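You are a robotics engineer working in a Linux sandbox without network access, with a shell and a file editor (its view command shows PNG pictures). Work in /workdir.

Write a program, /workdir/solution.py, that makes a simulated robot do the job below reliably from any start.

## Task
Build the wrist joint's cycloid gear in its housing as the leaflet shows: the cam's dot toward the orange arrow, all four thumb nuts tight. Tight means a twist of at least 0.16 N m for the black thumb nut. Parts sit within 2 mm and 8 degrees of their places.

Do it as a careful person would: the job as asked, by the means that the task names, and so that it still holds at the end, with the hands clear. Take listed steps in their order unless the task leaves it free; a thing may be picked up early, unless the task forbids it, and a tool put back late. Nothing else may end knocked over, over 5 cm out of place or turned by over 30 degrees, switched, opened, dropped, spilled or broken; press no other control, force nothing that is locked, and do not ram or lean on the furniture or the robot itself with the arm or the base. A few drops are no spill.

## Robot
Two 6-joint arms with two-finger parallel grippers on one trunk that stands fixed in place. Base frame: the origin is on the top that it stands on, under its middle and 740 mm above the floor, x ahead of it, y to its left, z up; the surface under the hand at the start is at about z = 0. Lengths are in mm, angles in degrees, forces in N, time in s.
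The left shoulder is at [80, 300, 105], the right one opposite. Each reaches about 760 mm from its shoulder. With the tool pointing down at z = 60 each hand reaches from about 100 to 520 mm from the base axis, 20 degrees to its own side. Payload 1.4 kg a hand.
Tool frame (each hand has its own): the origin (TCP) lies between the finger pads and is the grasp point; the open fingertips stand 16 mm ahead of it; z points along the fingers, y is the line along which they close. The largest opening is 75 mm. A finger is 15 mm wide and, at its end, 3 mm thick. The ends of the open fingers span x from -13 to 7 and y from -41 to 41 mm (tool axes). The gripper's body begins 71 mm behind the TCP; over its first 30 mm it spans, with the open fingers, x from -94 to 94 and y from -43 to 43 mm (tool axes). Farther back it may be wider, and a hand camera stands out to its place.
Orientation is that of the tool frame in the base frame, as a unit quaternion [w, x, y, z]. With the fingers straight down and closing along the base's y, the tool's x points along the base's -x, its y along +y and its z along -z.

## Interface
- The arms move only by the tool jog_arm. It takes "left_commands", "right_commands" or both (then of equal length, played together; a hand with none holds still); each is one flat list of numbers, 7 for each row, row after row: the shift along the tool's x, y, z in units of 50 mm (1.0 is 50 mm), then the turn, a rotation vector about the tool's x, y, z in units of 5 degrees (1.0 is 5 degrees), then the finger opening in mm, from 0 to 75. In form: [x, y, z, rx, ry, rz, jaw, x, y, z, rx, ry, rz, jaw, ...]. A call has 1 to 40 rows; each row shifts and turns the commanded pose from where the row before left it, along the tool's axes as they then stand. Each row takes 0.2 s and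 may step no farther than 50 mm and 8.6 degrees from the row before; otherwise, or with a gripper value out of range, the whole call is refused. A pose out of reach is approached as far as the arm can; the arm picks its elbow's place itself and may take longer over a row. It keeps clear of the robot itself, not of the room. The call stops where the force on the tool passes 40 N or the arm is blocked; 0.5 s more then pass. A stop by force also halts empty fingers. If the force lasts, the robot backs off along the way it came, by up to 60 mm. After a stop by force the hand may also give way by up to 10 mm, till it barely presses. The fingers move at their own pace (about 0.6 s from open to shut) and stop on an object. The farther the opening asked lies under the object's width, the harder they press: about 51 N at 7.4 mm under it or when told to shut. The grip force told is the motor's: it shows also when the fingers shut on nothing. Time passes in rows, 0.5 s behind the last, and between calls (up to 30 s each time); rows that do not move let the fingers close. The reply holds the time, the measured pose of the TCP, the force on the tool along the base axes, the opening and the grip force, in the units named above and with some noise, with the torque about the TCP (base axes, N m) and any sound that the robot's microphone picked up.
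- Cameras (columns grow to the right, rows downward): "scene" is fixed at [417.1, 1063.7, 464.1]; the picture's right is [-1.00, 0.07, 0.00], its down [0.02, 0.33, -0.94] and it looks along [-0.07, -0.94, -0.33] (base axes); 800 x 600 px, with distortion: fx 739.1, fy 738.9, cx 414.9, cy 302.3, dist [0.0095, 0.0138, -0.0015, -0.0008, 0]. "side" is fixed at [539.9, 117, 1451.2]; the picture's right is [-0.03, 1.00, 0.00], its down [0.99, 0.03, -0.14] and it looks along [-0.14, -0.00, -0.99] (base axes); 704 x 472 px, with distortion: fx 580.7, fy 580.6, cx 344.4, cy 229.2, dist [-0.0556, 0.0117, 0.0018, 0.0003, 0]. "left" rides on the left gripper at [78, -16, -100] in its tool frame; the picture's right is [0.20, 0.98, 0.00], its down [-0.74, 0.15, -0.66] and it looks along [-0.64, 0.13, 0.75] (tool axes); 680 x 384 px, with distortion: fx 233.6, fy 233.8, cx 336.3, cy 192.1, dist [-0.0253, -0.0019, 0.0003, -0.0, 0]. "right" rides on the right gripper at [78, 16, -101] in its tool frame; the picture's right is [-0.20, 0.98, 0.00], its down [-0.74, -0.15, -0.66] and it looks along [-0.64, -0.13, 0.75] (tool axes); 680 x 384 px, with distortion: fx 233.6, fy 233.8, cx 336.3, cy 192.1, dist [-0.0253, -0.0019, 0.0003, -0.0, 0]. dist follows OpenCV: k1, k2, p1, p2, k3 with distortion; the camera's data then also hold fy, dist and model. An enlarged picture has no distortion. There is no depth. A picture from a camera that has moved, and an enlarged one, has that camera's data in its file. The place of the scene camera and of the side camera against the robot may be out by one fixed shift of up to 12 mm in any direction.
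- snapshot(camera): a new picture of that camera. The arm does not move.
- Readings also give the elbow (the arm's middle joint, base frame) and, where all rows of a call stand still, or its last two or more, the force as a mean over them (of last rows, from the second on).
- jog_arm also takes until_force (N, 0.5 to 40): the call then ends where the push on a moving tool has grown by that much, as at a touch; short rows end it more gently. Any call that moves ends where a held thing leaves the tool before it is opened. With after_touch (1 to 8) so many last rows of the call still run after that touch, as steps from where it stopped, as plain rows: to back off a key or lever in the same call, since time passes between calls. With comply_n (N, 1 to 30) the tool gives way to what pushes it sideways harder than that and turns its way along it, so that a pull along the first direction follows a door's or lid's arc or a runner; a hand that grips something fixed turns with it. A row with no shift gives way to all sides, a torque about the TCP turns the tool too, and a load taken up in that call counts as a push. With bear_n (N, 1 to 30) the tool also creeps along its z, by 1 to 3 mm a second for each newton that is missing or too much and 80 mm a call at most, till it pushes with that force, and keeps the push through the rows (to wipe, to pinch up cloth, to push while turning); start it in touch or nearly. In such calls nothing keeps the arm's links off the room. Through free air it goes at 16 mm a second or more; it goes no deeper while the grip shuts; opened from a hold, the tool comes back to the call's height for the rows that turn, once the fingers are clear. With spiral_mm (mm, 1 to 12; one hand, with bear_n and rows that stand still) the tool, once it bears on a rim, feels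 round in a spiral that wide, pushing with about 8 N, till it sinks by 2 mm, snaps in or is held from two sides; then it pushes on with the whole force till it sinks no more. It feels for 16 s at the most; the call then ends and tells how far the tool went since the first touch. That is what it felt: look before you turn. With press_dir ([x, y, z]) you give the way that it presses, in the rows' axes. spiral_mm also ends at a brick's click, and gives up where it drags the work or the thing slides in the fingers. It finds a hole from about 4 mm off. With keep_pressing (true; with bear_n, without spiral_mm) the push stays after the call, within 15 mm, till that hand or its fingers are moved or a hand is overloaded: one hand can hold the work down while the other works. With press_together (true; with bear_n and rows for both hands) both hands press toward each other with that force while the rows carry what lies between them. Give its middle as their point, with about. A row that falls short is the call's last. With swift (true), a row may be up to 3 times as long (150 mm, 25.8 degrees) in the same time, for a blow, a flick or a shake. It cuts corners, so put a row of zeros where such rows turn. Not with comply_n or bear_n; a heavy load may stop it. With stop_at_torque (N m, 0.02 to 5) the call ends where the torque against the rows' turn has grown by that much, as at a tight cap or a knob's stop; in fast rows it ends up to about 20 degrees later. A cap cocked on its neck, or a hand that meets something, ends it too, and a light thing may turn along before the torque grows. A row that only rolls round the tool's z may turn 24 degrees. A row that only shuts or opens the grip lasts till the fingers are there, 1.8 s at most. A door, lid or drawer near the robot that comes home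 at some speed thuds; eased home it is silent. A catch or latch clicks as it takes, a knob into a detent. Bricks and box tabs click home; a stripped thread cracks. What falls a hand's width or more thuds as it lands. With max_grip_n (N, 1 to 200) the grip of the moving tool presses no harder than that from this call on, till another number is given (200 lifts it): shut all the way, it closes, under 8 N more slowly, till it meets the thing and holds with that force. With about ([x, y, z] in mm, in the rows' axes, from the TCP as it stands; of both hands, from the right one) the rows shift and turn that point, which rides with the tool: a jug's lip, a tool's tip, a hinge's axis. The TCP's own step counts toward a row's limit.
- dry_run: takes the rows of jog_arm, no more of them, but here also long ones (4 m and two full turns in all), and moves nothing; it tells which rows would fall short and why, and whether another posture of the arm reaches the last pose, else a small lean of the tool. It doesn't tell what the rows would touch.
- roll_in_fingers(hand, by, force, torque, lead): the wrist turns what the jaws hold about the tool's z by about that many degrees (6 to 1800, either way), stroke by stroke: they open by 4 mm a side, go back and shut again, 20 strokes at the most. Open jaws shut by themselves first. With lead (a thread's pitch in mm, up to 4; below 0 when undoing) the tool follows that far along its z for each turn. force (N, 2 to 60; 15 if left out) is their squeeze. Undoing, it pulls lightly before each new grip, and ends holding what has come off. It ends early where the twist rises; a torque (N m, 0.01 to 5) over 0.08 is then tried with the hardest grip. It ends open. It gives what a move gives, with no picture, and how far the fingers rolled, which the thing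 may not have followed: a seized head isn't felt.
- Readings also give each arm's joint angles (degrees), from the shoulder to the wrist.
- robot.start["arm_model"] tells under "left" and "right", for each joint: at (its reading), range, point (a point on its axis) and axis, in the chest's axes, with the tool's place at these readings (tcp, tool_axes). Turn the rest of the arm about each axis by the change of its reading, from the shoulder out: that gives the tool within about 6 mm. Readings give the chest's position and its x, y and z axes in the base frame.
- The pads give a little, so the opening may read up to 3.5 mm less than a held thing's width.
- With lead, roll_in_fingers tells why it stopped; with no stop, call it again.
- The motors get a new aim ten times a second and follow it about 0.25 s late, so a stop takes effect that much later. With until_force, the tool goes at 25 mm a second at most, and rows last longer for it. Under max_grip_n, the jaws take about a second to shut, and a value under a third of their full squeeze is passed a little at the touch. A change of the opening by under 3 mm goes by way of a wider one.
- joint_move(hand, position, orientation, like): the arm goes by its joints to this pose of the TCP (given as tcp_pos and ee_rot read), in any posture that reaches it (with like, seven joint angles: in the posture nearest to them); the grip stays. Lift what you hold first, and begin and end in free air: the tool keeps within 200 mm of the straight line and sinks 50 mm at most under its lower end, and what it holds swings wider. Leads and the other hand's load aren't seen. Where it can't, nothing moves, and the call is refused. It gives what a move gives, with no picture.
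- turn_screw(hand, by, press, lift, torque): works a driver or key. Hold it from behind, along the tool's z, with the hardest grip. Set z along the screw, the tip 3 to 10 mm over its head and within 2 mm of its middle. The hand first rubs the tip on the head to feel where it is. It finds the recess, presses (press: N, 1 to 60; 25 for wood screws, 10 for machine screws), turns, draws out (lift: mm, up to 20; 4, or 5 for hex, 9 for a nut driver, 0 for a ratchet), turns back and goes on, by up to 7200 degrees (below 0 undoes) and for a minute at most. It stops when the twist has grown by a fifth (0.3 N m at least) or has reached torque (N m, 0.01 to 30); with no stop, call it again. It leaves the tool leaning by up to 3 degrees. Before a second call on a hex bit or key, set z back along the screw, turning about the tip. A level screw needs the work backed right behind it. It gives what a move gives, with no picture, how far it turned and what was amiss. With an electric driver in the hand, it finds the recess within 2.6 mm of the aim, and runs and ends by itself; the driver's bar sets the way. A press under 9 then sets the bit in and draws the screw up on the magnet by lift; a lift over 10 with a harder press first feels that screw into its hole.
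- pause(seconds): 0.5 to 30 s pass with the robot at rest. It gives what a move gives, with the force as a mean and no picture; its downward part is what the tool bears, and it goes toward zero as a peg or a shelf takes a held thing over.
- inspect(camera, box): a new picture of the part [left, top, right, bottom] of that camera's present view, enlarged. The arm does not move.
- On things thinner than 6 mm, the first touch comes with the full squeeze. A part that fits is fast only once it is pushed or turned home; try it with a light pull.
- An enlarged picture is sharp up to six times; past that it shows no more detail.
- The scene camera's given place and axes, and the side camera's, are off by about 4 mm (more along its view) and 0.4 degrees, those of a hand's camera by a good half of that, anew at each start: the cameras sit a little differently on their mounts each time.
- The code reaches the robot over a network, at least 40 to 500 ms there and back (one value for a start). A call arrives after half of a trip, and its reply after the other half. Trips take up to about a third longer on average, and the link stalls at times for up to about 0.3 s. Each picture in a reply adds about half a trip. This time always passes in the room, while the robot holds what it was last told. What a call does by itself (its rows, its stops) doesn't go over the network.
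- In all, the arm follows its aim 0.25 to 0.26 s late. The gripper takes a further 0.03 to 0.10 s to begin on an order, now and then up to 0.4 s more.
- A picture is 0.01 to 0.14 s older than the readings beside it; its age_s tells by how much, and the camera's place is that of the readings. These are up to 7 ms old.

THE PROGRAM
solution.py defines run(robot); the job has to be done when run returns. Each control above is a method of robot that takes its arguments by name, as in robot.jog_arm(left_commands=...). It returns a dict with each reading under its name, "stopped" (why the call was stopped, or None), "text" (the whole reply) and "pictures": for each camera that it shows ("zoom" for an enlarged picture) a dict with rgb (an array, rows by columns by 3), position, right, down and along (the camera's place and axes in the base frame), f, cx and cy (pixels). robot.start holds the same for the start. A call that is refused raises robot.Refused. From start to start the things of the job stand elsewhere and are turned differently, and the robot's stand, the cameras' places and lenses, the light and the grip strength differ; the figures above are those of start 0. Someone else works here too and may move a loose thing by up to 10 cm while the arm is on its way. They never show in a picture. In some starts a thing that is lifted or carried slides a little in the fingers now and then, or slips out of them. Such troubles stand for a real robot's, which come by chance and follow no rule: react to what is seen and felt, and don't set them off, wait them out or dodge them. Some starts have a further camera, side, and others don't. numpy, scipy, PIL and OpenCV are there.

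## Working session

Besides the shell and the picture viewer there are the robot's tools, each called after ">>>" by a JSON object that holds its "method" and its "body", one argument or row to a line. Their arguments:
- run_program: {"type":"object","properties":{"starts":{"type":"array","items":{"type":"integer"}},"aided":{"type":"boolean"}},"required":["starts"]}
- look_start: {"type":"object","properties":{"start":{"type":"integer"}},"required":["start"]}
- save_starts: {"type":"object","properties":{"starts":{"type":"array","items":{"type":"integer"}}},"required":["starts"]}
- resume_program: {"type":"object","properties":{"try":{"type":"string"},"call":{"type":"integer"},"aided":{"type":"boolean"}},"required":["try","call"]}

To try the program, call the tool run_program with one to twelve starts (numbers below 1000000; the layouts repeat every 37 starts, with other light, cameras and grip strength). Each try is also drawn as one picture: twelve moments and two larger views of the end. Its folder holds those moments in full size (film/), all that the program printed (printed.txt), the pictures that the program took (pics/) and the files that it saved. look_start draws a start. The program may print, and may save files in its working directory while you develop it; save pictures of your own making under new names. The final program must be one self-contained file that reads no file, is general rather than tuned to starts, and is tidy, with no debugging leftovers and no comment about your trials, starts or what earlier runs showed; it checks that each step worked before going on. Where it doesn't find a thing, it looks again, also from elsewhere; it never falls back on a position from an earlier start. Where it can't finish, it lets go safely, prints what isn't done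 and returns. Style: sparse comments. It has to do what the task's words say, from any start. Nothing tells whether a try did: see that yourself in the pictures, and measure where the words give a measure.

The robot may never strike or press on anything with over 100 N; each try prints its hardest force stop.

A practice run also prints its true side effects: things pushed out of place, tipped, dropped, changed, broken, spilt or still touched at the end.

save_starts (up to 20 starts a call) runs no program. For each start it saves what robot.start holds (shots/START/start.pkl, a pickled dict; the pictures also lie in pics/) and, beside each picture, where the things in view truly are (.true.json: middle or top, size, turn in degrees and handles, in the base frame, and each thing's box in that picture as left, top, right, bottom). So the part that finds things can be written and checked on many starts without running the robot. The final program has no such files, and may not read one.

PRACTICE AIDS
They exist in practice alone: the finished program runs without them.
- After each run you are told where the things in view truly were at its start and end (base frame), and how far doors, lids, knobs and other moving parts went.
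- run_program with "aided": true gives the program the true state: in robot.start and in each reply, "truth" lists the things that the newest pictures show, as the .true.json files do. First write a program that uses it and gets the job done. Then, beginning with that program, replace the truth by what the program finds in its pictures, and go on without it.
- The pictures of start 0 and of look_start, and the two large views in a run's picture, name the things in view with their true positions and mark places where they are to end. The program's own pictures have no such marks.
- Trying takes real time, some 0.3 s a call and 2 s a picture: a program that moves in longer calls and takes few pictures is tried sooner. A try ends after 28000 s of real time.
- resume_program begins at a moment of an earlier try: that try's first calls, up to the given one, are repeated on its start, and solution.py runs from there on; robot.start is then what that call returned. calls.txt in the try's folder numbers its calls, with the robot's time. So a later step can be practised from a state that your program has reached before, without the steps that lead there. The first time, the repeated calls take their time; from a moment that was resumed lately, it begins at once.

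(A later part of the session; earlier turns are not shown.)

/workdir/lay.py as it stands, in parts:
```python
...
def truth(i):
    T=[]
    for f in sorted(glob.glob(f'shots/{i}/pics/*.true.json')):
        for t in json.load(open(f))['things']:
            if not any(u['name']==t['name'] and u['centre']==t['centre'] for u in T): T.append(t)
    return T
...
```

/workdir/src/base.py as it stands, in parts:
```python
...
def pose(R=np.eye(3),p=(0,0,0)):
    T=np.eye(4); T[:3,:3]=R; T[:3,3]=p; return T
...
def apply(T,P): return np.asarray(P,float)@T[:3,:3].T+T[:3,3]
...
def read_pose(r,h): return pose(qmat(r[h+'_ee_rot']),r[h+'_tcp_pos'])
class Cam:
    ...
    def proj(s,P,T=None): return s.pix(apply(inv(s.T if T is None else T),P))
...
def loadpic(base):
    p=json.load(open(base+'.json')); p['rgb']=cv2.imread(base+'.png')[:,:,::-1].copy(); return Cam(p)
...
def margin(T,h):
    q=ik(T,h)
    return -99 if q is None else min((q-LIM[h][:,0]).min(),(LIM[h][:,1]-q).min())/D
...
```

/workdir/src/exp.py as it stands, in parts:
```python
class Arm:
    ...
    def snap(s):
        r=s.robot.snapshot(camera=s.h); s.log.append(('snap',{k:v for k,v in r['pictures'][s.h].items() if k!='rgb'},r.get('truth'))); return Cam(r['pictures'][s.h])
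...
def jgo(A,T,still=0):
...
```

```bash
cd /workdir; cat geo1.py geo2.py geo3.py lay.py mont.py
```

```text
import sys; sys.path.insert(0,'src')
from base import *
import glob
np.set_printoptions(precision=2,suppress=True,linewidth=200)
def arc(c,r,z,n=24):
    a=(np.arange(n)+.5)*2*np.pi/n
    return np.c_[c[0]+r*np.cos(a),c[1]+r*np.sin(a),np.full(n,z)],np.c_[-np.sin(a),np.cos(a),0*a]
def seg(a,b,n):
    a,b=np.array(a,float),np.array(b,float); t=(np.arange(n)+.5)/n
    return a+t[:,None]*(b-a),np.tile((b-a)/np.linalg.norm(b-a),(n,1))
def sides(c,r,z0,z1,eye,n=6):
    d=eye[:2]-c; a=np.arctan2(d[1],d[0]); b=np.arccos(min(1,r/np.linalg.norm(d)))
    out=[]
    for s in (1,-1):
        p=np.array(c)+r*np.array([np.cos(a+s*b),np.sin(a+s*b)]); out.append(seg([*p,z0],[*p,z1],n))
    return out
def hidden(P,eye,cyls):
    d=eye-P; h=np.zeros(len(P),bool)
    for (cx,cy,r,z0,z1) in cyls:
        r-=.25
        with np.errstate(all='ignore'):
            t0=np.clip((z0+.1-P[:,2])/d[:,2],0,1); t1=np.clip((z1-.1-P[:,2])/d[:,2],0,1)
        o=P[:,:2]-[cx,cy]; t=np.clip(-(o*d[:,:2]).sum(1)/(d[:,:2]**2).sum(1),t0,t1)
        h|=(t1>t0)&(np.linalg.norm(o+t[:,None]*d[:,:2],axis=1)<r)
    return h
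def search(img,uv,nrm,reach,step=.5):
    s=np.arange(-reach-1,reach+1.01,step)
    t=np.c_[-nrm[:,1],nrm[:,0]]; prof=0
    for k in (-1.5,0,1.5):
        p=(uv+k*t)[:,None]+s[None,:,None]*nrm[:,None]
        prof=prof+cv2.remap(img,p[...,0].astype('f'),p[...,1].astype('f'),cv2.INTER_CUBIC,borderMode=cv2.BORDER_REPLICATE)/3
    g=np.linalg.norm(prof[:,2:]-prof[:,:-2],axis=2)/(2*step); s=s[1:-1]
    pk=np.zeros_like(g); pk[:,1:-1]=(g[:,1:-1]>=g[:,2:])&(g[:,1:-1]>g[:,:-2])
    i=np.clip((g*pk*np.exp(-.5*(s/(reach*.7))**2)).argmax(1),1,len(s)-2); k=np.arange(len(i))
    a,b,c=g[k,i-1],g[k,i],g[k,i+1]
    return s[i]+step*np.clip(.5*(a-c)/np.minimum(a-2*b+c,-1e-6),-1,1), b*pk[k,i]
G=dict(W=63.5,th=10,Rp=36.5,rp=3.5,hp=18,cp=1.2,Wp=51,rP=7.5,hP=30,rs=3,hs=52,a0=47.5,a1=59,aw=6,rd=4.75,hd=18,rq=2.75,hq=30,cs=.8)
def housing(g,eye):
    E=[];W=g['W']
    for k in range(4):
        R=rz(k*np.pi/2); z=-g['th'] if (R.T@eye)[0]>W else 0
        E.append(seg(R@[W,-W+4,z],R@[W,W-4,z],30))
    tri=[[g['a0'],-g['aw'],0],[g['a1'],0,0],[g['a0'],g['aw'],0]]
    for k in range(3): E.append(seg(tri[k],tri[(k+1)%3],6))
    C=[]
    for k in range(8):
        c=g['Rp']*np.array([np.cos(k*np.pi/4),np.sin(k*np.pi/4)]); C.append((*c,g['rp'],0,g['hp']-g['cp']))
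        E+=[arc(c,g['rp'],0,12),arc(c,g['rp']-g['cp'],g['hp'],12)]+sides(c,g['rp'],1,g['hp']-3,eye,4)
    for k in range(4):
        c=(rz(k*np.pi/2)@[g['Wp'],g['Wp'],0])[:2]; C+=[(*c,g['rP'],0,g['hP']),(*c,g['rs'],g['hP'],g['hs'])]
        E+=[arc(c,g['rP'],0,16),arc(c,g['rP'],g['hP'],16),arc(c,g['rs'],g['hP'],10),arc(c,g['rs']-g['cs'],g['hs'],12)]+sides(c,g['rP'],1,g['hP']-1,eye)+sides(c,g['rs'],g['hP']+1,g['hs']-2,eye)
    c=np.zeros(2); C+=[(0,0,g['rd'],0,g['hd']),(0,0,g['rq'],0,g['hq']-1)]
    for z in (0,g['hd']):
        P,t=arc(c,g['rd'],z,24); k=np.abs((np.arange(24)+.5)*15-180)>60; E.append((P[k],t[k]))
    E+=[arc(c,g['rq']-g['cp'],g['hq'],12)]+sides(c,g['rq'],g['hd']+1,g['hq']-2,eye)
    return np.vstack([e[0] for e in E]),np.vstack([e[1] for e in E]),C
def measure(cam,T,model,g,reach):
    eye=inv(T)[:3,3]; P,t,C=model(g,eye)
    uv=cam.pix(apply(T,P)); tt=cam.pix(apply(T,P+.1*t))-uv; tt/=np.linalg.norm(tt,axis=1)[:,None]+1e-12; n=np.c_[-tt[:,1],tt[:,0]]
    h,w=cam.rgb.shape[:2]
    if not hasattr(cam,'img'): cam.img=cv2.GaussianBlur(cam.rgb.astype('f'),(0,0),.7); cam.dark=cv2.dilate(cv2.morphologyEx((cam.img.max(2)<85).astype('u1'),cv2.MORPH_OPEN,np.ones((7,7))),np.ones((9,9))) if model is housing else np.zeros((h,w),'u1')
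    ok=(uv[:,0]>3)&(uv[:,0]<w-4)&(uv[:,1]>3)&(uv[:,1]<h-4)&~hidden(P,eye,C)&(apply(T,P)[:,2]>10)
    ok[ok]=cam.dark[uv[ok,1].astype(int),uv[ok,0].astype(int)]==0
    idx=np.nonzero(ok)[0]; d,s=search(cam.img,uv[idx],n[idx],reach); k=s>2
    idx=idx[k]; return idx,uv[idx]+d[k,None]*n[idx],n[idx],np.minimum(s[k]/10,1)
def resid(cam,T,model,g,m):
    P=model(g,inv(T)[:3,3])[0][m[0]]
    return ((cam.pix(apply(T,P))-m[1])*m[2]).sum(1)*m[3]
def upd(T,x): return T@pose(rv(x[:3]*D),x[3:6])
def fit(cam,T,model,g,reaches):
    for r in reaches:
        m=measure(cam,T,model,g,r)
        x=least_squares(lambda x:resid(cam,upd(T,x),model,g,m),np.zeros(6),loss='cauchy',f_scale=max(.4,r/6),max_nfev=10,diff_step=None).x; T=upd(T,x)
    return T,m
def draw(cam,T,model,g,sc=1):
    eye=inv(T)[:3,3]; P,t,C=model(g,eye); uv=cam.pix(apply(T,P[~hidden(P,eye,C)]))
    im=cv2.resize(cam.rgb[:,:,::-1],None,fx=sc,fy=sc,interpolation=cv2.INTER_CUBIC)
    for u in uv: cv2.circle(im,tuple(int(x) for x in np.clip(((u+.5)*sc-.5)*16,-1e6,1e6)),14,(0,0,255),-1,cv2.LINE_AA,4)
    return im
def silhouette_init(cam,T,g):
    # coarse 2D shift/rotation search with the arrow and the plate outline
    f=cam.rgb.astype('f'); o=((f[...,0]-f[...,2])>70)&(f[...,0]>1.5*f[...,1])
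    n,l,st,ce=cv2.connectedComponentsWithStats(o.astype('u1'))
    a=cam.pix(apply(T,[51,0,0])); 
    if n<2: return T
    k=1+np.argmin(np.linalg.norm(ce[1:]-a,axis=1))
    if np.linalg.norm(ce[k]-a)>40: return T
    u,v=cam.rays([a,ce[k]]); w=np.cross(u,v)/np.linalg.norm(u)/np.linalg.norm(v)
    return pose(rv(w))@T
if __name__=='__main__':
    Hh=pose(rz(-136*D),(354,123,48)); P='runs/004_start0/pics/'; ims=[]; V=[]
    for a,zs in (('002',('003','004')),('007',('008','009')),('011',('012','013')),('016',('017','019')),('022',('023','024'))):
        c=loadpic(P+a+'_left'); T=silhouette_init(c,inv(c.T)@Hh,G)
        T,m=fit(c,T,housing,G,(14,10,7,5,3,2))
        V.append([T,[c]+[loadpic(P+z+'_zoom') for z in zs]])
    g=dict(G); keys=[k for k in G if k!='Wp']
    for r in (6,5,4,3,3,2,2):
        M=[[measure(c,T,housing,g,r*(1.6 if j==2 else 1)) for j,c in enumerate(cs[1:],1)] for T,cs in V]
        def f(x):
            gg=dict(g); gg.update({k:g[k]+x[i] for i,k in enumerate(keys)})
            return np.concatenate([resid(c,upd(T,x[len(keys)+6*i:]),housing,gg,m) for i,(T,cs) in enumerate(V) for c,m in zip(cs[1:],M[i])])
        x=least_squares(f,np.zeros(len(keys)+6*len(V)),loss='cauchy',f_scale=max(.5,r/5),max_nfev=6).x
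        g.update({k:g[k]+x[i] for i,k in enumerate(keys)})
        for i,v in enumerate(V): v[0]=upd(v[0],x[len(keys)+6*i:])
    print({k:round(float(v),2) for k,v in g.items()})
    for T,cs in V:
        E=cs[0].T@T; print(E[:3,3],Rot.from_matrix(E[:3,:3]).as_euler('zyx',degrees=True))
    cv2.imwrite('v/a.png',np.vstack([np.hstack([draw(c,T,housing,g) for c in cs]) for T,cs in V[2:]]))
from geo1 import *
G.update(W=63,th=12,Rp=36.3,rp=3.5,hp=16,cp=1.2,Wp=50.5,rP=7,hP=29.75,rs=2.9,hs=50.15,a0=47.5,a1=59.5,aw=6,rd=4.75,hd=17.4,rq=2.8,hq=28,cs=.95)
def ffit(cam,T,model,g,reaches):
    for r in reaches:
        m=measure(cam,T,model,g,r); P=model(g,inv(T)[:3,3])[0][m[0]]
        for it in range(4):
            f=lambda x:((cam.pix(apply(upd(T,x),P))-m[1])*m[2]).sum(1)
            e=f(np.zeros(6)); J=np.array([(f(d*1e-3)-e)/1e-3 for d in np.eye(6)]).T
            w=m[3]**2/(1+(e/max(.3,r/6))**2)
            T=upd(T,-np.linalg.solve(J.T@(J*w[:,None])+1e-3*np.eye(6),J.T@(w*e)))
    return T,(np.abs(e)<.5).mean(),len(e)
if __name__=='__main__':
  out={}
  for st,h,H,yaw in ((0,'left',(352,119),-136),(1,'left',(316,84),-92),(7,'right',(367,-135),-45),(2,'right',(328,-210),-90)):
    R=f'runs/005_start{st}/'; log=pickle.load(open(R+'log.pkl','rb')); files=sorted(glob.glob(R+f'pics/*_{h}.png'))[1:]
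    k=0; data=[]; prev=None; Hh=None
    for e in log:
        if e[0]=='jog': prev,last=(last if 'last' in dir() else None),e
        if e[0]=='snap' and k<14:
            c=loadpic(files[k][:-4]); k+=1
            cands=[Hh] if Hh is not None else [pose(rz((yaw+dy)*D),(H[0]+dx,H[1]+dyy,50)) for dy in (-6,0,6) for dx in (-8,0,8) for dyy in (-8,0,8)]
            res=[ffit(c,silhouette_init(c,inv(c.T)@x,G),housing,G,(14,10,7,5,3,2,1.5)) for x in cands]
            T,q,n=max(res,key=lambda r:r[1]*r[2])
            E=c.T@T
            if Hh is None: Hh=E
            print(st,k,E[:3,3],Rot.from_matrix(E[:3,:3]).as_euler('xyz',degrees=True),round(q,2),n)
            data.append(dict(T=T,cam=c.T,r=last[2],cmd=last[1],q=q,n=n,file=files[k-1]))
    out[st]=(h,data)
  pickle.dump(out,open('calib.pkl','wb'))
from geo1 import *
out=pickle.load(open('calib.pkl','rb'))
def torques(q,h):
    F=frames(q,h); ms=[(1.5,F[1],(0,0,130)),(1.0,F[2],(-50,0,130)),(.45,F[3],(30,0,50)),(.4,F[4],(0,0,10)),(.6,F[5],(5,0,40))]
    ax=[(0,2),(1,1),(2,1),(3,1),(4,0),(5,2)]; t=np.zeros(6)
    for j,(f,a) in enumerate(ax):
        for k,(m,T,c) in enumerate(ms):
            if k+1>=j: t[j]+=np.cross(apply(T,c)-F[f][:3,3],[0,0,-9.81*m])@F[f][:3,a]/1000
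    return t
for st,(h,data) in out.items():
    data=[d for d in data if d['q']>.6]
    for d in data:
        Tr=read_pose(d['r'],h); d['mount']=inv(Tr)@d['cam']
    M=data[0]['mount'].copy(); M[:3,3]=np.mean([d['mount'][:3,3] for d in data],0); M[:3,:3]=Rot.from_matrix([d['mount'][:3,:3] for d in data]).mean().as_matrix()
    for d in data:
        d['qq']=ik(d['cam']@inv(M),h); d['tau']=torques(d['qq'],h); d['s']=np.sign(ik(d['cmd'],h)-d['qq'])
    E=data[0]['cam']@data[0]['T']; yaw=np.arctan2(E[1,0],E[0,0])
    for name,sig in (('off',[5]*6+[1e-4]*6+[1e-4]*6),('off+flex',[5]*6+[1]*6+[1e-4]*6),('all',[5]*6+[1]*6+[1]*6)):
        sig=np.array([100,100,100,100]+[.3]*3+[3]*3+sig)
        def f(x,show=False):
            x=x*sig; H=pose(rz(yaw+x[3]*D),E[:3,3]+x[:3]); r=[]
            for d in data:
                q=d['qq']+(x[10:16]+x[16:22]*d['tau']+x[22:28]*d['s'])*D
                X=inv(H)@fk(q,h)@upd(M,x[4:10])@d['T']; r.append(np.r_[X[:3,3]/.3,logr(X[:3,:3])/D/.1])
            r=np.array(r)
            if show: return H,r*([.3]*3+[.1]*3)
            return np.r_[r.ravel(),x/sig]
        x=least_squares(f,np.zeros(28)).x; H,r=f(x,True); x=x*sig
        print(st,name,'rms',r.std(0),'H',H[:3,3],'cam',x[4:10],'\n     off',x[10:16],'flex',x[16:22],'bl',x[22:28])
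    print('tau',data[0]['tau'])
import json,glob,numpy as np,cv2
def truth(i):
    T=[]
    for f in sorted(glob.glob(f'shots/{i}/pics/*.true.json')):
        for t in json.load(open(f))['things']:
            if not any(u['name']==t['name'] and u['centre']==t['centre'] for u in T): T.append(t)
    return T
if __name__=='__main__':
    col={'eccentric cam':(0,0,255),'bronze roller':(0,160,200),'cycloid disc':(0,110,255),'output flange':(255,60,0),'ball bearing':(160,0,160),'gear cover':(130,130,130),'black thumb nut':(0,0,0)}
    ims=[]
    names=set()
    for i in range(37):
        T=truth(i)
        im=np.full((270,330,3),255,np.uint8)
        P=lambda x,y:(int(165-y/4.5),int(230-x/4.5))
        for s in (300,-300):
            cv2.circle(im,P(60,s),10,(0,0,0),1); cv2.circle(im,P(60,s),int(470/4.5),(200,200,200),1)
        out=[]
        for t in T:
            names.add((t['name'],tuple(t['size']),t['tilt']))
            x,y,z=t['centre']
            cv2.circle(im,P(x,y),max(2,int(t['size'][0]/9)),col.get(t['name'],(0,255,0)),-1)
            d=[np.hypot(x-60,y-s) for s in (300,-300)]
            if min(d)>470 or min(d)<170: out.append((t['name'].split()[-1],x,y,int(min(d))))
        print(i,len(T),out)
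        cv2.putText(im,str(i),(3,14),0,0.5,(0,0,255),1); cv2.rectangle(im,(0,0),(329,269),(0,0,0),1)
        ims.append(im)
    print(names)
    while len(ims)%6: ims.append(ims[0]*0)
    cv2.imwrite('v/a.png',np.vstack([np.hstack(ims[i:i+6]) for i in range(0,len(ims),6)]))
import sys,cv2,numpy as np
# mont.py out cols scale files...
out,cols,sc=sys.argv[1],int(sys.argv[2]),float(sys.argv[3])
ims=[]
for f in sys.argv[4:]:
    im=cv2.imread(f)
    im=cv2.resize(im,None,fx=sc,fy=sc,interpolation=cv2.INTER_AREA if sc<1 else cv2.INTER_CUBIC)
    cv2.putText(im,f.split('/')[-1][:-4],(3,14),0,0.5,(0,255,255),1)
    ims.append(im)
H=max(i.shape[0] for i in ims);W=max(i.shape[1] for i in ims)
ims=[cv2.copyMakeBorder(i,0,H-i.shape[0],0,W-i.shape[1],0) for i in ims]
while len(ims)%cols: ims.append(ims[0]*0)
cv2.imwrite(out,np.vstack([np.hstack(ims[i:i+cols]) for i in range(0,len(ims),cols)]))
```

View /workdir/v/a.png

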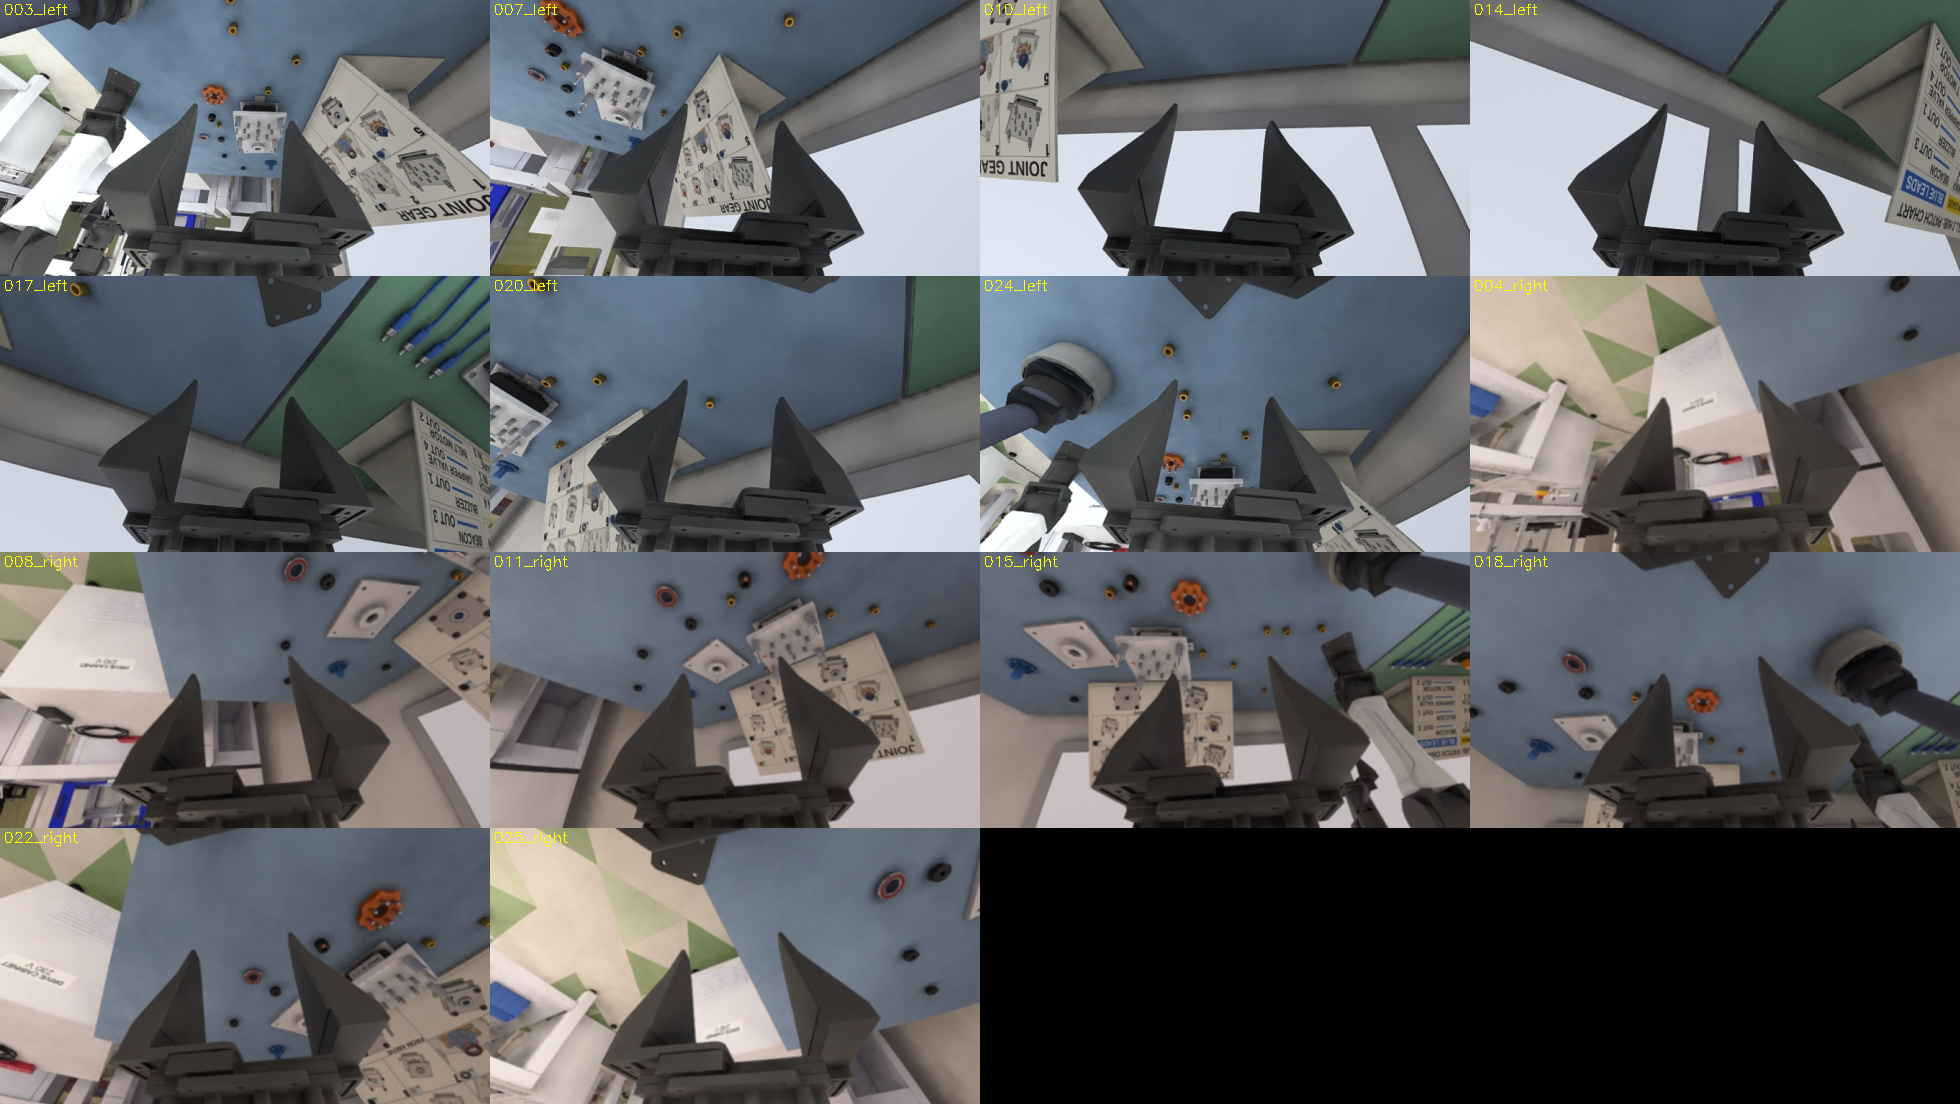

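```bash
cd /workdir; python3 mont.py v/b.png 3 0.8 runs/006_start0/pics/00[1-7]_zoom.png; python3 mont.py v/c.png 4 0.6 shots/{0,7,9,18,19,20,21,28,34,35,2,4}/pics/000_scene.png; ls shots/*/pics/*side.png | wc -l; grep -h -i -B1 -A3 block runs/007_start{0,7,28}/calls.txt | cut -c1-200 | head -30; cat runs/007_start{0,7,28}/printed.txt
```

```text
37
['stops so far: 1', 'stopped in row 5 (right hand): the arm was blocked; the commanded pose is now the measured one']
['stops so far: 1', 'stopped in row 2 (left hand): the arm was blocked; the commanded pose is now the measured one']
```

View /workdir/v/b.png

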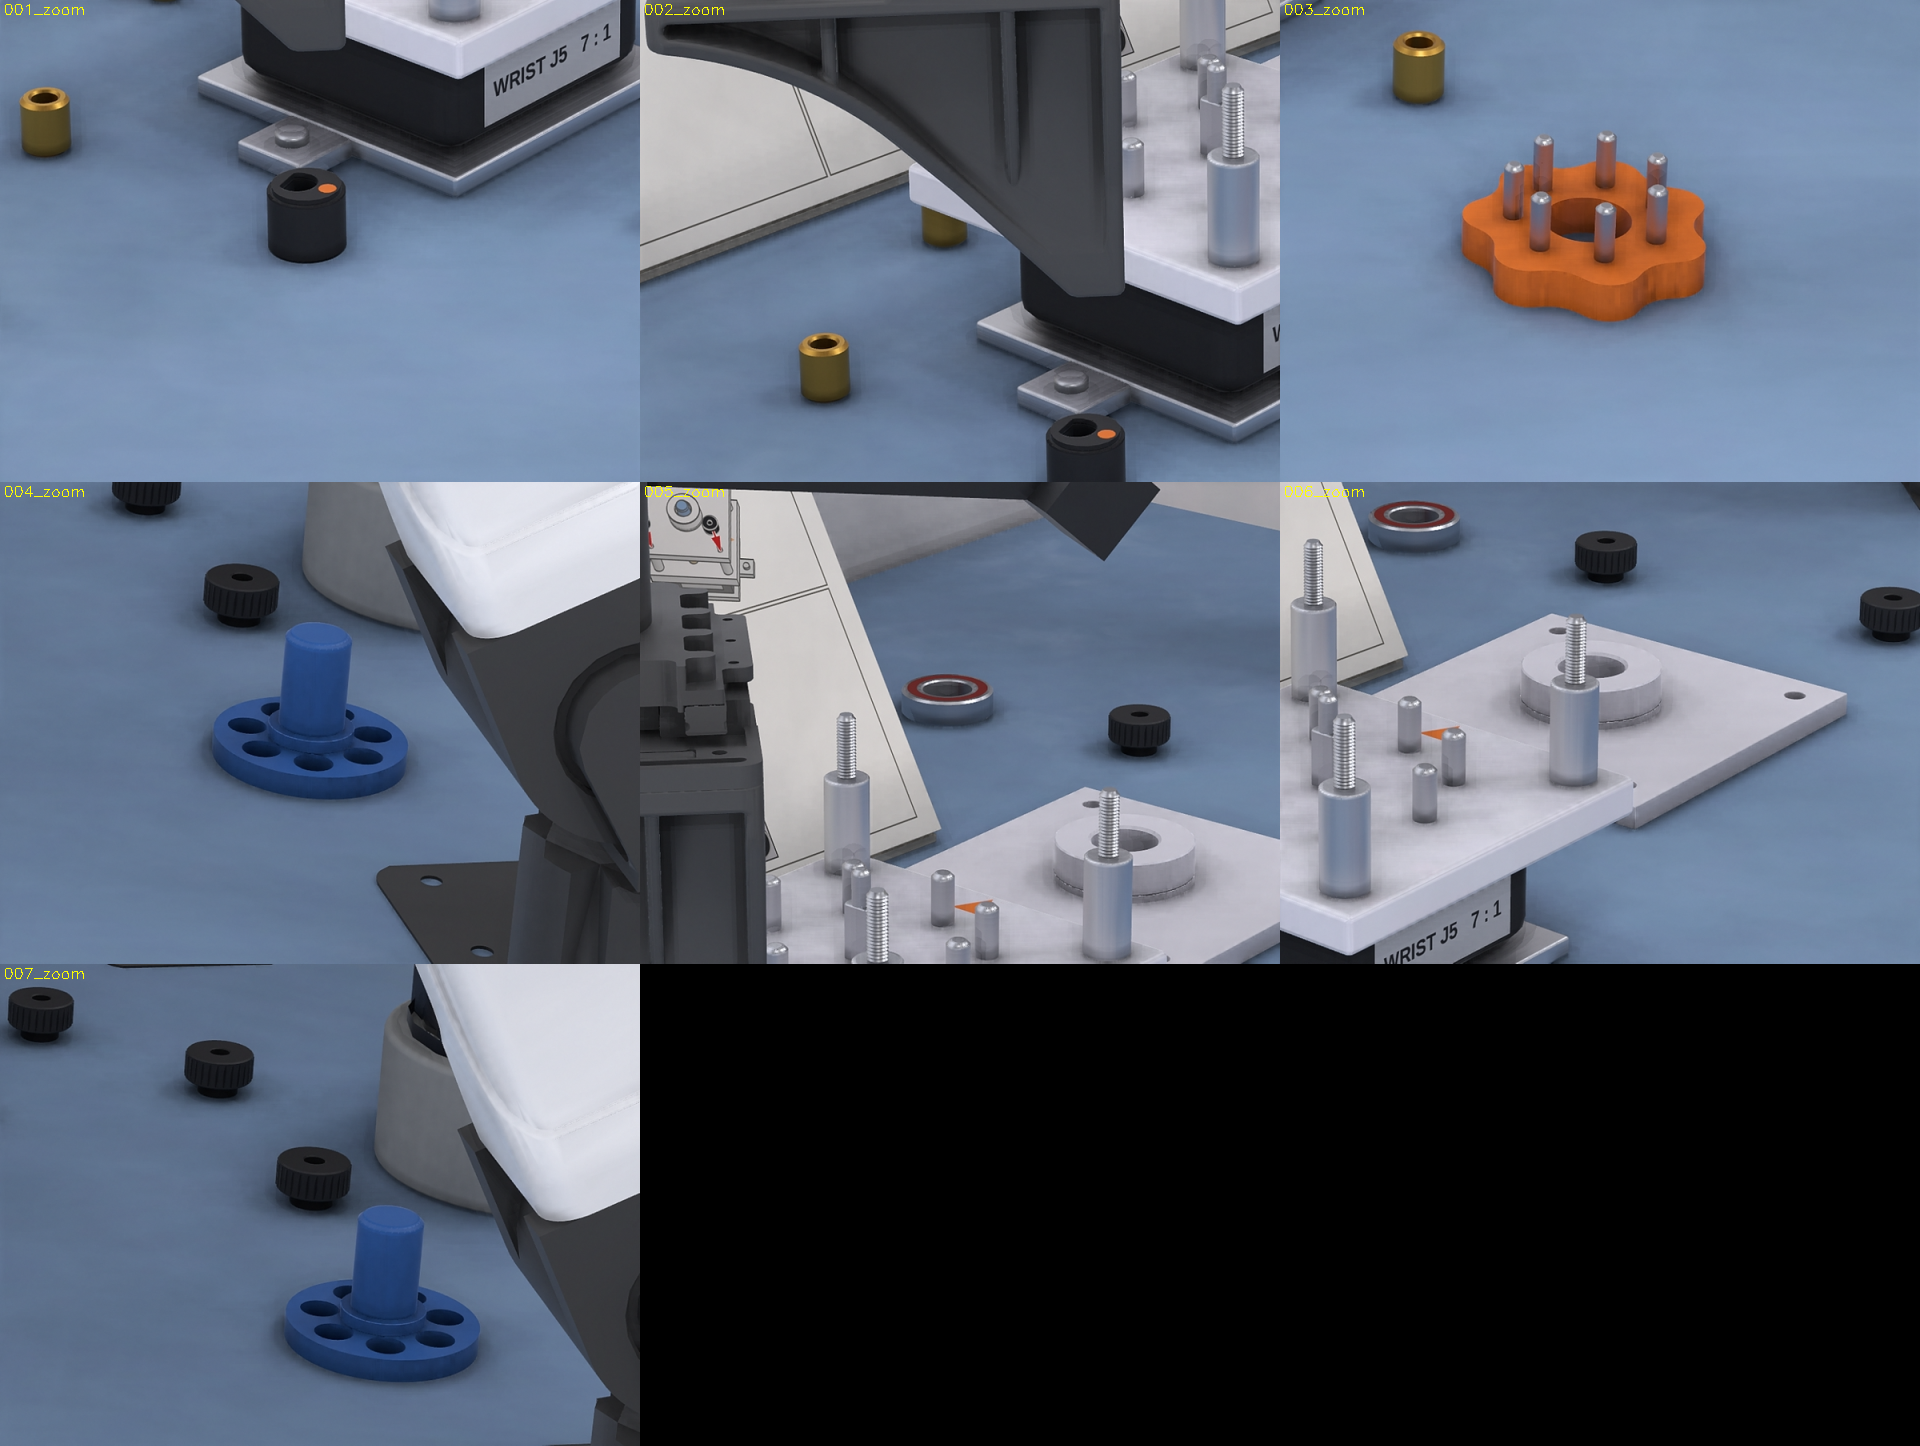

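View /workdir/v/c.png

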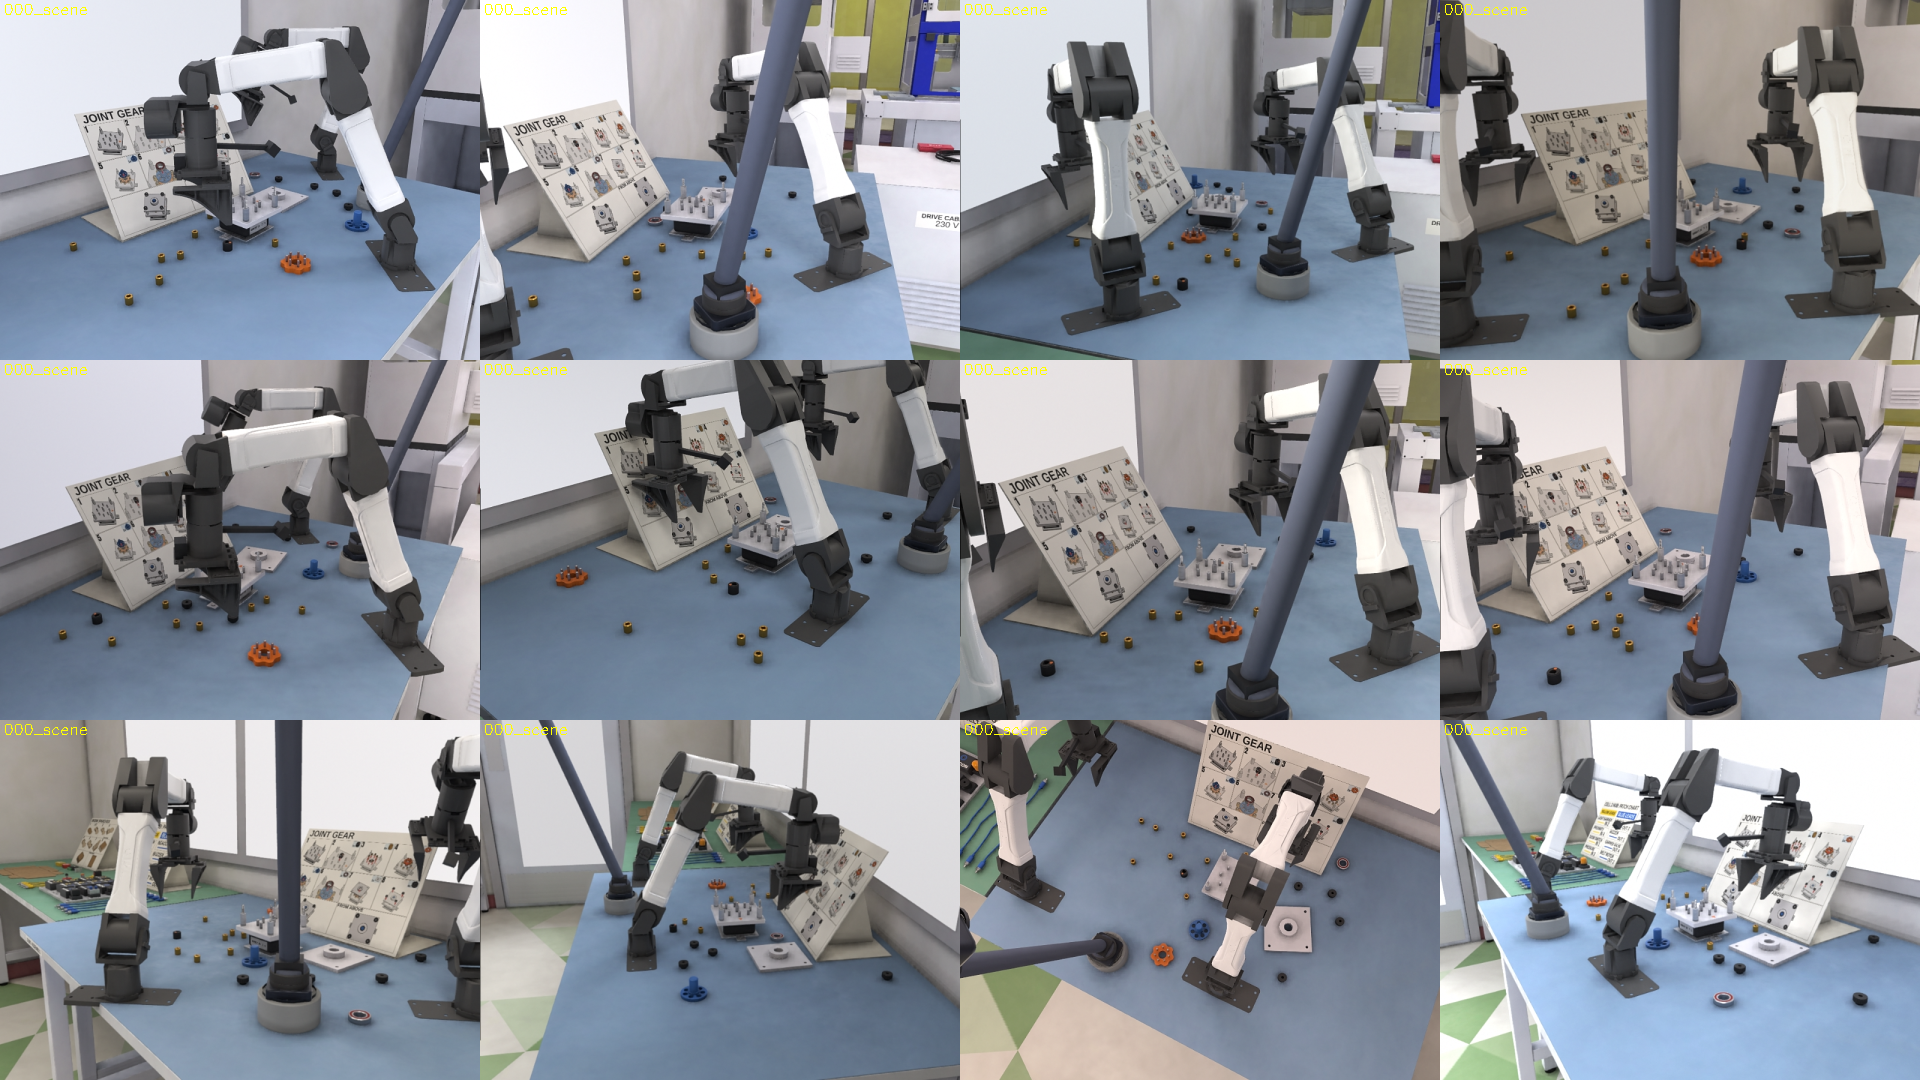

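```bash
cd /workdir; cat > e5.py <<'EOF'
def run(robot):
    A=Arm(robot,'left'); sc=Cam(robot.start['pictures']['scene']); out=[]
    def shots(tag):
        T=read_pose(A.r,'left')
        for c,w in (((-30,0,-50),110),((-30,0,-150),200)):
            P=apply(T,c); uv=sc.proj(P); k=sc.K[0,0]/np.linalg.norm(P-sc.T[:3,3])*w
            z=robot.inspect(camera='scene',box=[int(uv[0]-k),int(uv[1]-.75*k),int(uv[0]+k),int(uv[1]+.75*k)])
            out.append((tag,{k:v for k,v in A.r.items() if k!='pictures'},z['pictures']['zoom']))
    p=np.array([300,430,170.]); d=p+[0,0,30]-sc.T[:3,3]; d/=np.linalg.norm(d)
    z=np.array([0,0,-1.]); z-=d*(z@d); z/=np.linalg.norm(z)
    for name,x,jaw in (('side',np.cross(d,z),14),('front',d,14),('front',d,75),('back',-d,14),('back',-d,75),('back',-d,0)):
        if name=='side' and x[0]>0: x=-x
        T=pose(np.array([x,np.cross(z,x),z]).T,p)
        print(name,margin(T,'left'))
        if margin(T,'left')<0: continue
        A.jaw=jaw; jgo(A,T,still=4); shots(name)
        c=A.snap()
    pickle.dump(out,open('hand.pkl','wb'))
EOF
cat src/base.py src/exp.py e5.py > solution.py
python3 - <<'EOF'
import sys; sys.path.insert(0,'src')
from base import *
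from lay import truth
sc=loadpic('shots/0/pics/000_scene')
for p in ([300,430,170.],[380,300,170.],[350,250,150],[300,300,150]):
  p=np.array(p);d=p+[0,0,30]-sc.T[:3,3]; d/=np.linalg.norm(d)
  z=np.array([0,0,-1.]); z-=d*(z@d); z/=np.linalg.norm(z)
  print([round(margin(pose(np.array([x,np.cross(z,x),z]).T,p),'left')) for x in (np.cross(d,z),-np.cross(d,z),d,-d)])
for i in range(37):
    o=[]
    for t in truth(i):
        x,y,z=t['centre']; d=min(np.hypot(x-60,y-s) for s in (300,-300))
        if d>640 or d<150: o.append((t['name'].split()[-1],int(d)))
    if o: print(i,o)
EOF
```

```text
[-27, 14, 15, 9]
[-54, -2, 0, 1]
[-43, 2, 3, 4]
[-55, 8, 7, 7]
0 [('roller', 673)]
1 [('roller', 108)]
4 [('flange', 148)]
6 [('disc', 640), ('nut', 134)]
7 [('nut', 668)]
9 [('cam', 133), ('roller', 114), ('flange', 688)]
10 [('disc', 660)]
11 [('roller', 658)]
12 [('roller', 140), ('roller', 138)]
13 [('bearing', 128)]
18 [('nut', 731)]
19 [('roller', 668), ('bearing', 144), ('nut', 82)]
20 [('roller', 93), ('roller', 137), ('nut', 136)]
21 [('nut', 710)]
22 [('cam', 147)]
23 [('bearing', 669), ('nut', 702)]
24 [('nut', 131)]
25 [('bearing', 139)]
27 [('bearing', 693)]
28 [('bearing', 720)]
32 [('nut', 650)]
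33 [('nut', 148)]
34 [('disc', 706)]
35 [('cam', 140), ('nut', 131), ('nut', 137)]
```

>>> {"method": "run_program", "body": {
  "starts": [0]
}}

```text
start 0: the program ran to its end; ended at 27 s after 24 calls; force stops 0; side effects: none; picture: runs/008_start0/film.png
truly, at the start (base frame, mm): eccentric cam middle [398.0, 217.0, 9.0], turned 151.0 degrees; bronze roller middle [437.0, 53.0, 8.0], turned 129.0 degrees; bronze roller middle [470.0, 155.0, 8.0], turned -99.0 degrees; bronze roller middle [725.0, 194.0, 8.0], turned -50.0 degrees; bronze roller middle [533.0, 258.0, 8.0], turned -103.0 degrees; bronze roller middle [496.0, 249.0, 8.0], turned -144.0 degrees; bronze roller middle [528.0, 340.0, 8.0], turned 64.0 degrees; bronze roller middle [295.0, 211.0, 8.0], turned -171.0 degrees; bronze roller middle [572.0, 398.0, 8.0], turned -78.0 degrees; cycloid disc middle [265.0, 296.0, 12.0], turned 118.0 degrees; output flange middle [90.0, 129.0, 20.0], turned 153.0 degrees; ball bearing middle [300.0, -251.0, 5.0], turned -135.0 degrees; gear cover middle [257.0, -53.0, 11.0], turned -133.0 degrees; black thumb nut middle [81.0, 27.0, 8.0], turned -90.0 degrees; black thumb nut middle [86.0, -72.0, 8.0], turned 84.0 degrees; black thumb nut middle [232.0, -201.0, 8.0], turned -112.0 degrees
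truly, at the end (base frame, mm): eccentric cam middle [398.0, 217.0, 9.0], turned 151.0 degrees; bronze roller middle [437.0, 53.0, 8.0], turned 129.0 degrees; bronze roller middle [470.0, 155.0, 8.0], turned -99.0 degrees; bronze roller middle [725.0, 194.0, 8.0], turned -50.0 degrees; bronze roller middle [533.0, 258.0, 8.0], turned -103.0 degrees; bronze roller middle [496.0, 249.0, 8.0], turned -144.0 degrees; bronze roller middle [528.0, 340.0, 8.0], turned 64.0 degrees; bronze roller middle [295.0, 211.0, 8.0], turned -171.0 degrees; bronze roller middle [572.0, 398.0, 8.0], turned -78.0 degrees; cycloid disc middle [265.0, 296.0, 12.0], turned 118.0 degrees; output flange middle [90.0, 129.0, 20.0], turned 153.0 degrees; ball bearing middle [300.0, -251.0, 5.0], turned -135.0 degrees; gear cover middle [257.0, -53.0, 11.0], turned -133.0 degrees; black thumb nut middle [81.0, 27.0, 8.0], turned -90.0 degrees; black thumb nut middle [86.0, -72.0, 8.0], turned 84.0 degrees; black thumb nut middle [232.0, -201.0, 8.0], turned -112.0 degrees
side 14.457559309828298
front 14.769543279055286
front 14.769543279055286
back 8.999207224966632
back 8.999207224966632
back 8.999207224966632
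```

```bash
cd /workdir; cat > t4.py <<'EOF'
import sys; sys.path.insert(0,'src')
from base import *
L=pickle.load(open('runs/008_start0/hand.pkl','rb'))
ims=[]
for k in (0,1,2,4,5,6):
    tag,r,p=L[k]; c=Cam(p); T=read_pose(r,'left'); im=cv2.convertScaleAbs(np.ascontiguousarray(c.rgb[:,:,::-1]),alpha=1.25)
    s=c.K[0,0]/np.linalg.norm(c.T[:3,3]-apply(T,[0,0,-40])); print(k,tag,'px/mm',s, r['left_grip_width'],c.proj(T[:3,3]),c.proj(apply(T,[0,0,-100])))
    for x in range(0,800,100): cv2.line(im,(x,0),(x,8),(0,0,255)); cv2.putText(im,str(x),(x,20),0,.4,(0,0,255))
    for y in range(0,600,100): cv2.line(im,(0,y),(8,y),(0,0,255)); cv2.putText(im,str(y),(10,y),0,.4,(0,0,255))
    ims.append(cv2.resize(im,(800,600)) if im.shape[:2]!=(600,800) else im)
cv2.imwrite('v/a.png',np.vstack([np.hstack(ims[i:i+2]) for i in (0,2,4)]))
EOF
python3 t4.py
```

```text
0 side px/mm 3.6311497571519418 13.5 [503.91849017 489.5644454 ] [517.68646079 124.96397435]
1 side px/mm 2.03482817742225 13.5 [450.33077532 608.52909373] [458.04608767 404.21383228]
2 front px/mm 3.481829278130619 13.5 [397.09875757 479.60841405] [408.93802089 129.81223309]
4 front px/mm 3.494219816425503 75.2 [395.66339846 481.21622056] [407.60775426 130.2061781 ]
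5 front px/mm 1.9441215741653395 75.2 [391.14357846 603.38373473] [397.78920496 408.08800861]
6 back px/mm 3.7937521296298726 14.3 [395.37798017 489.67615609] [410.53383851 108.69923454]
```

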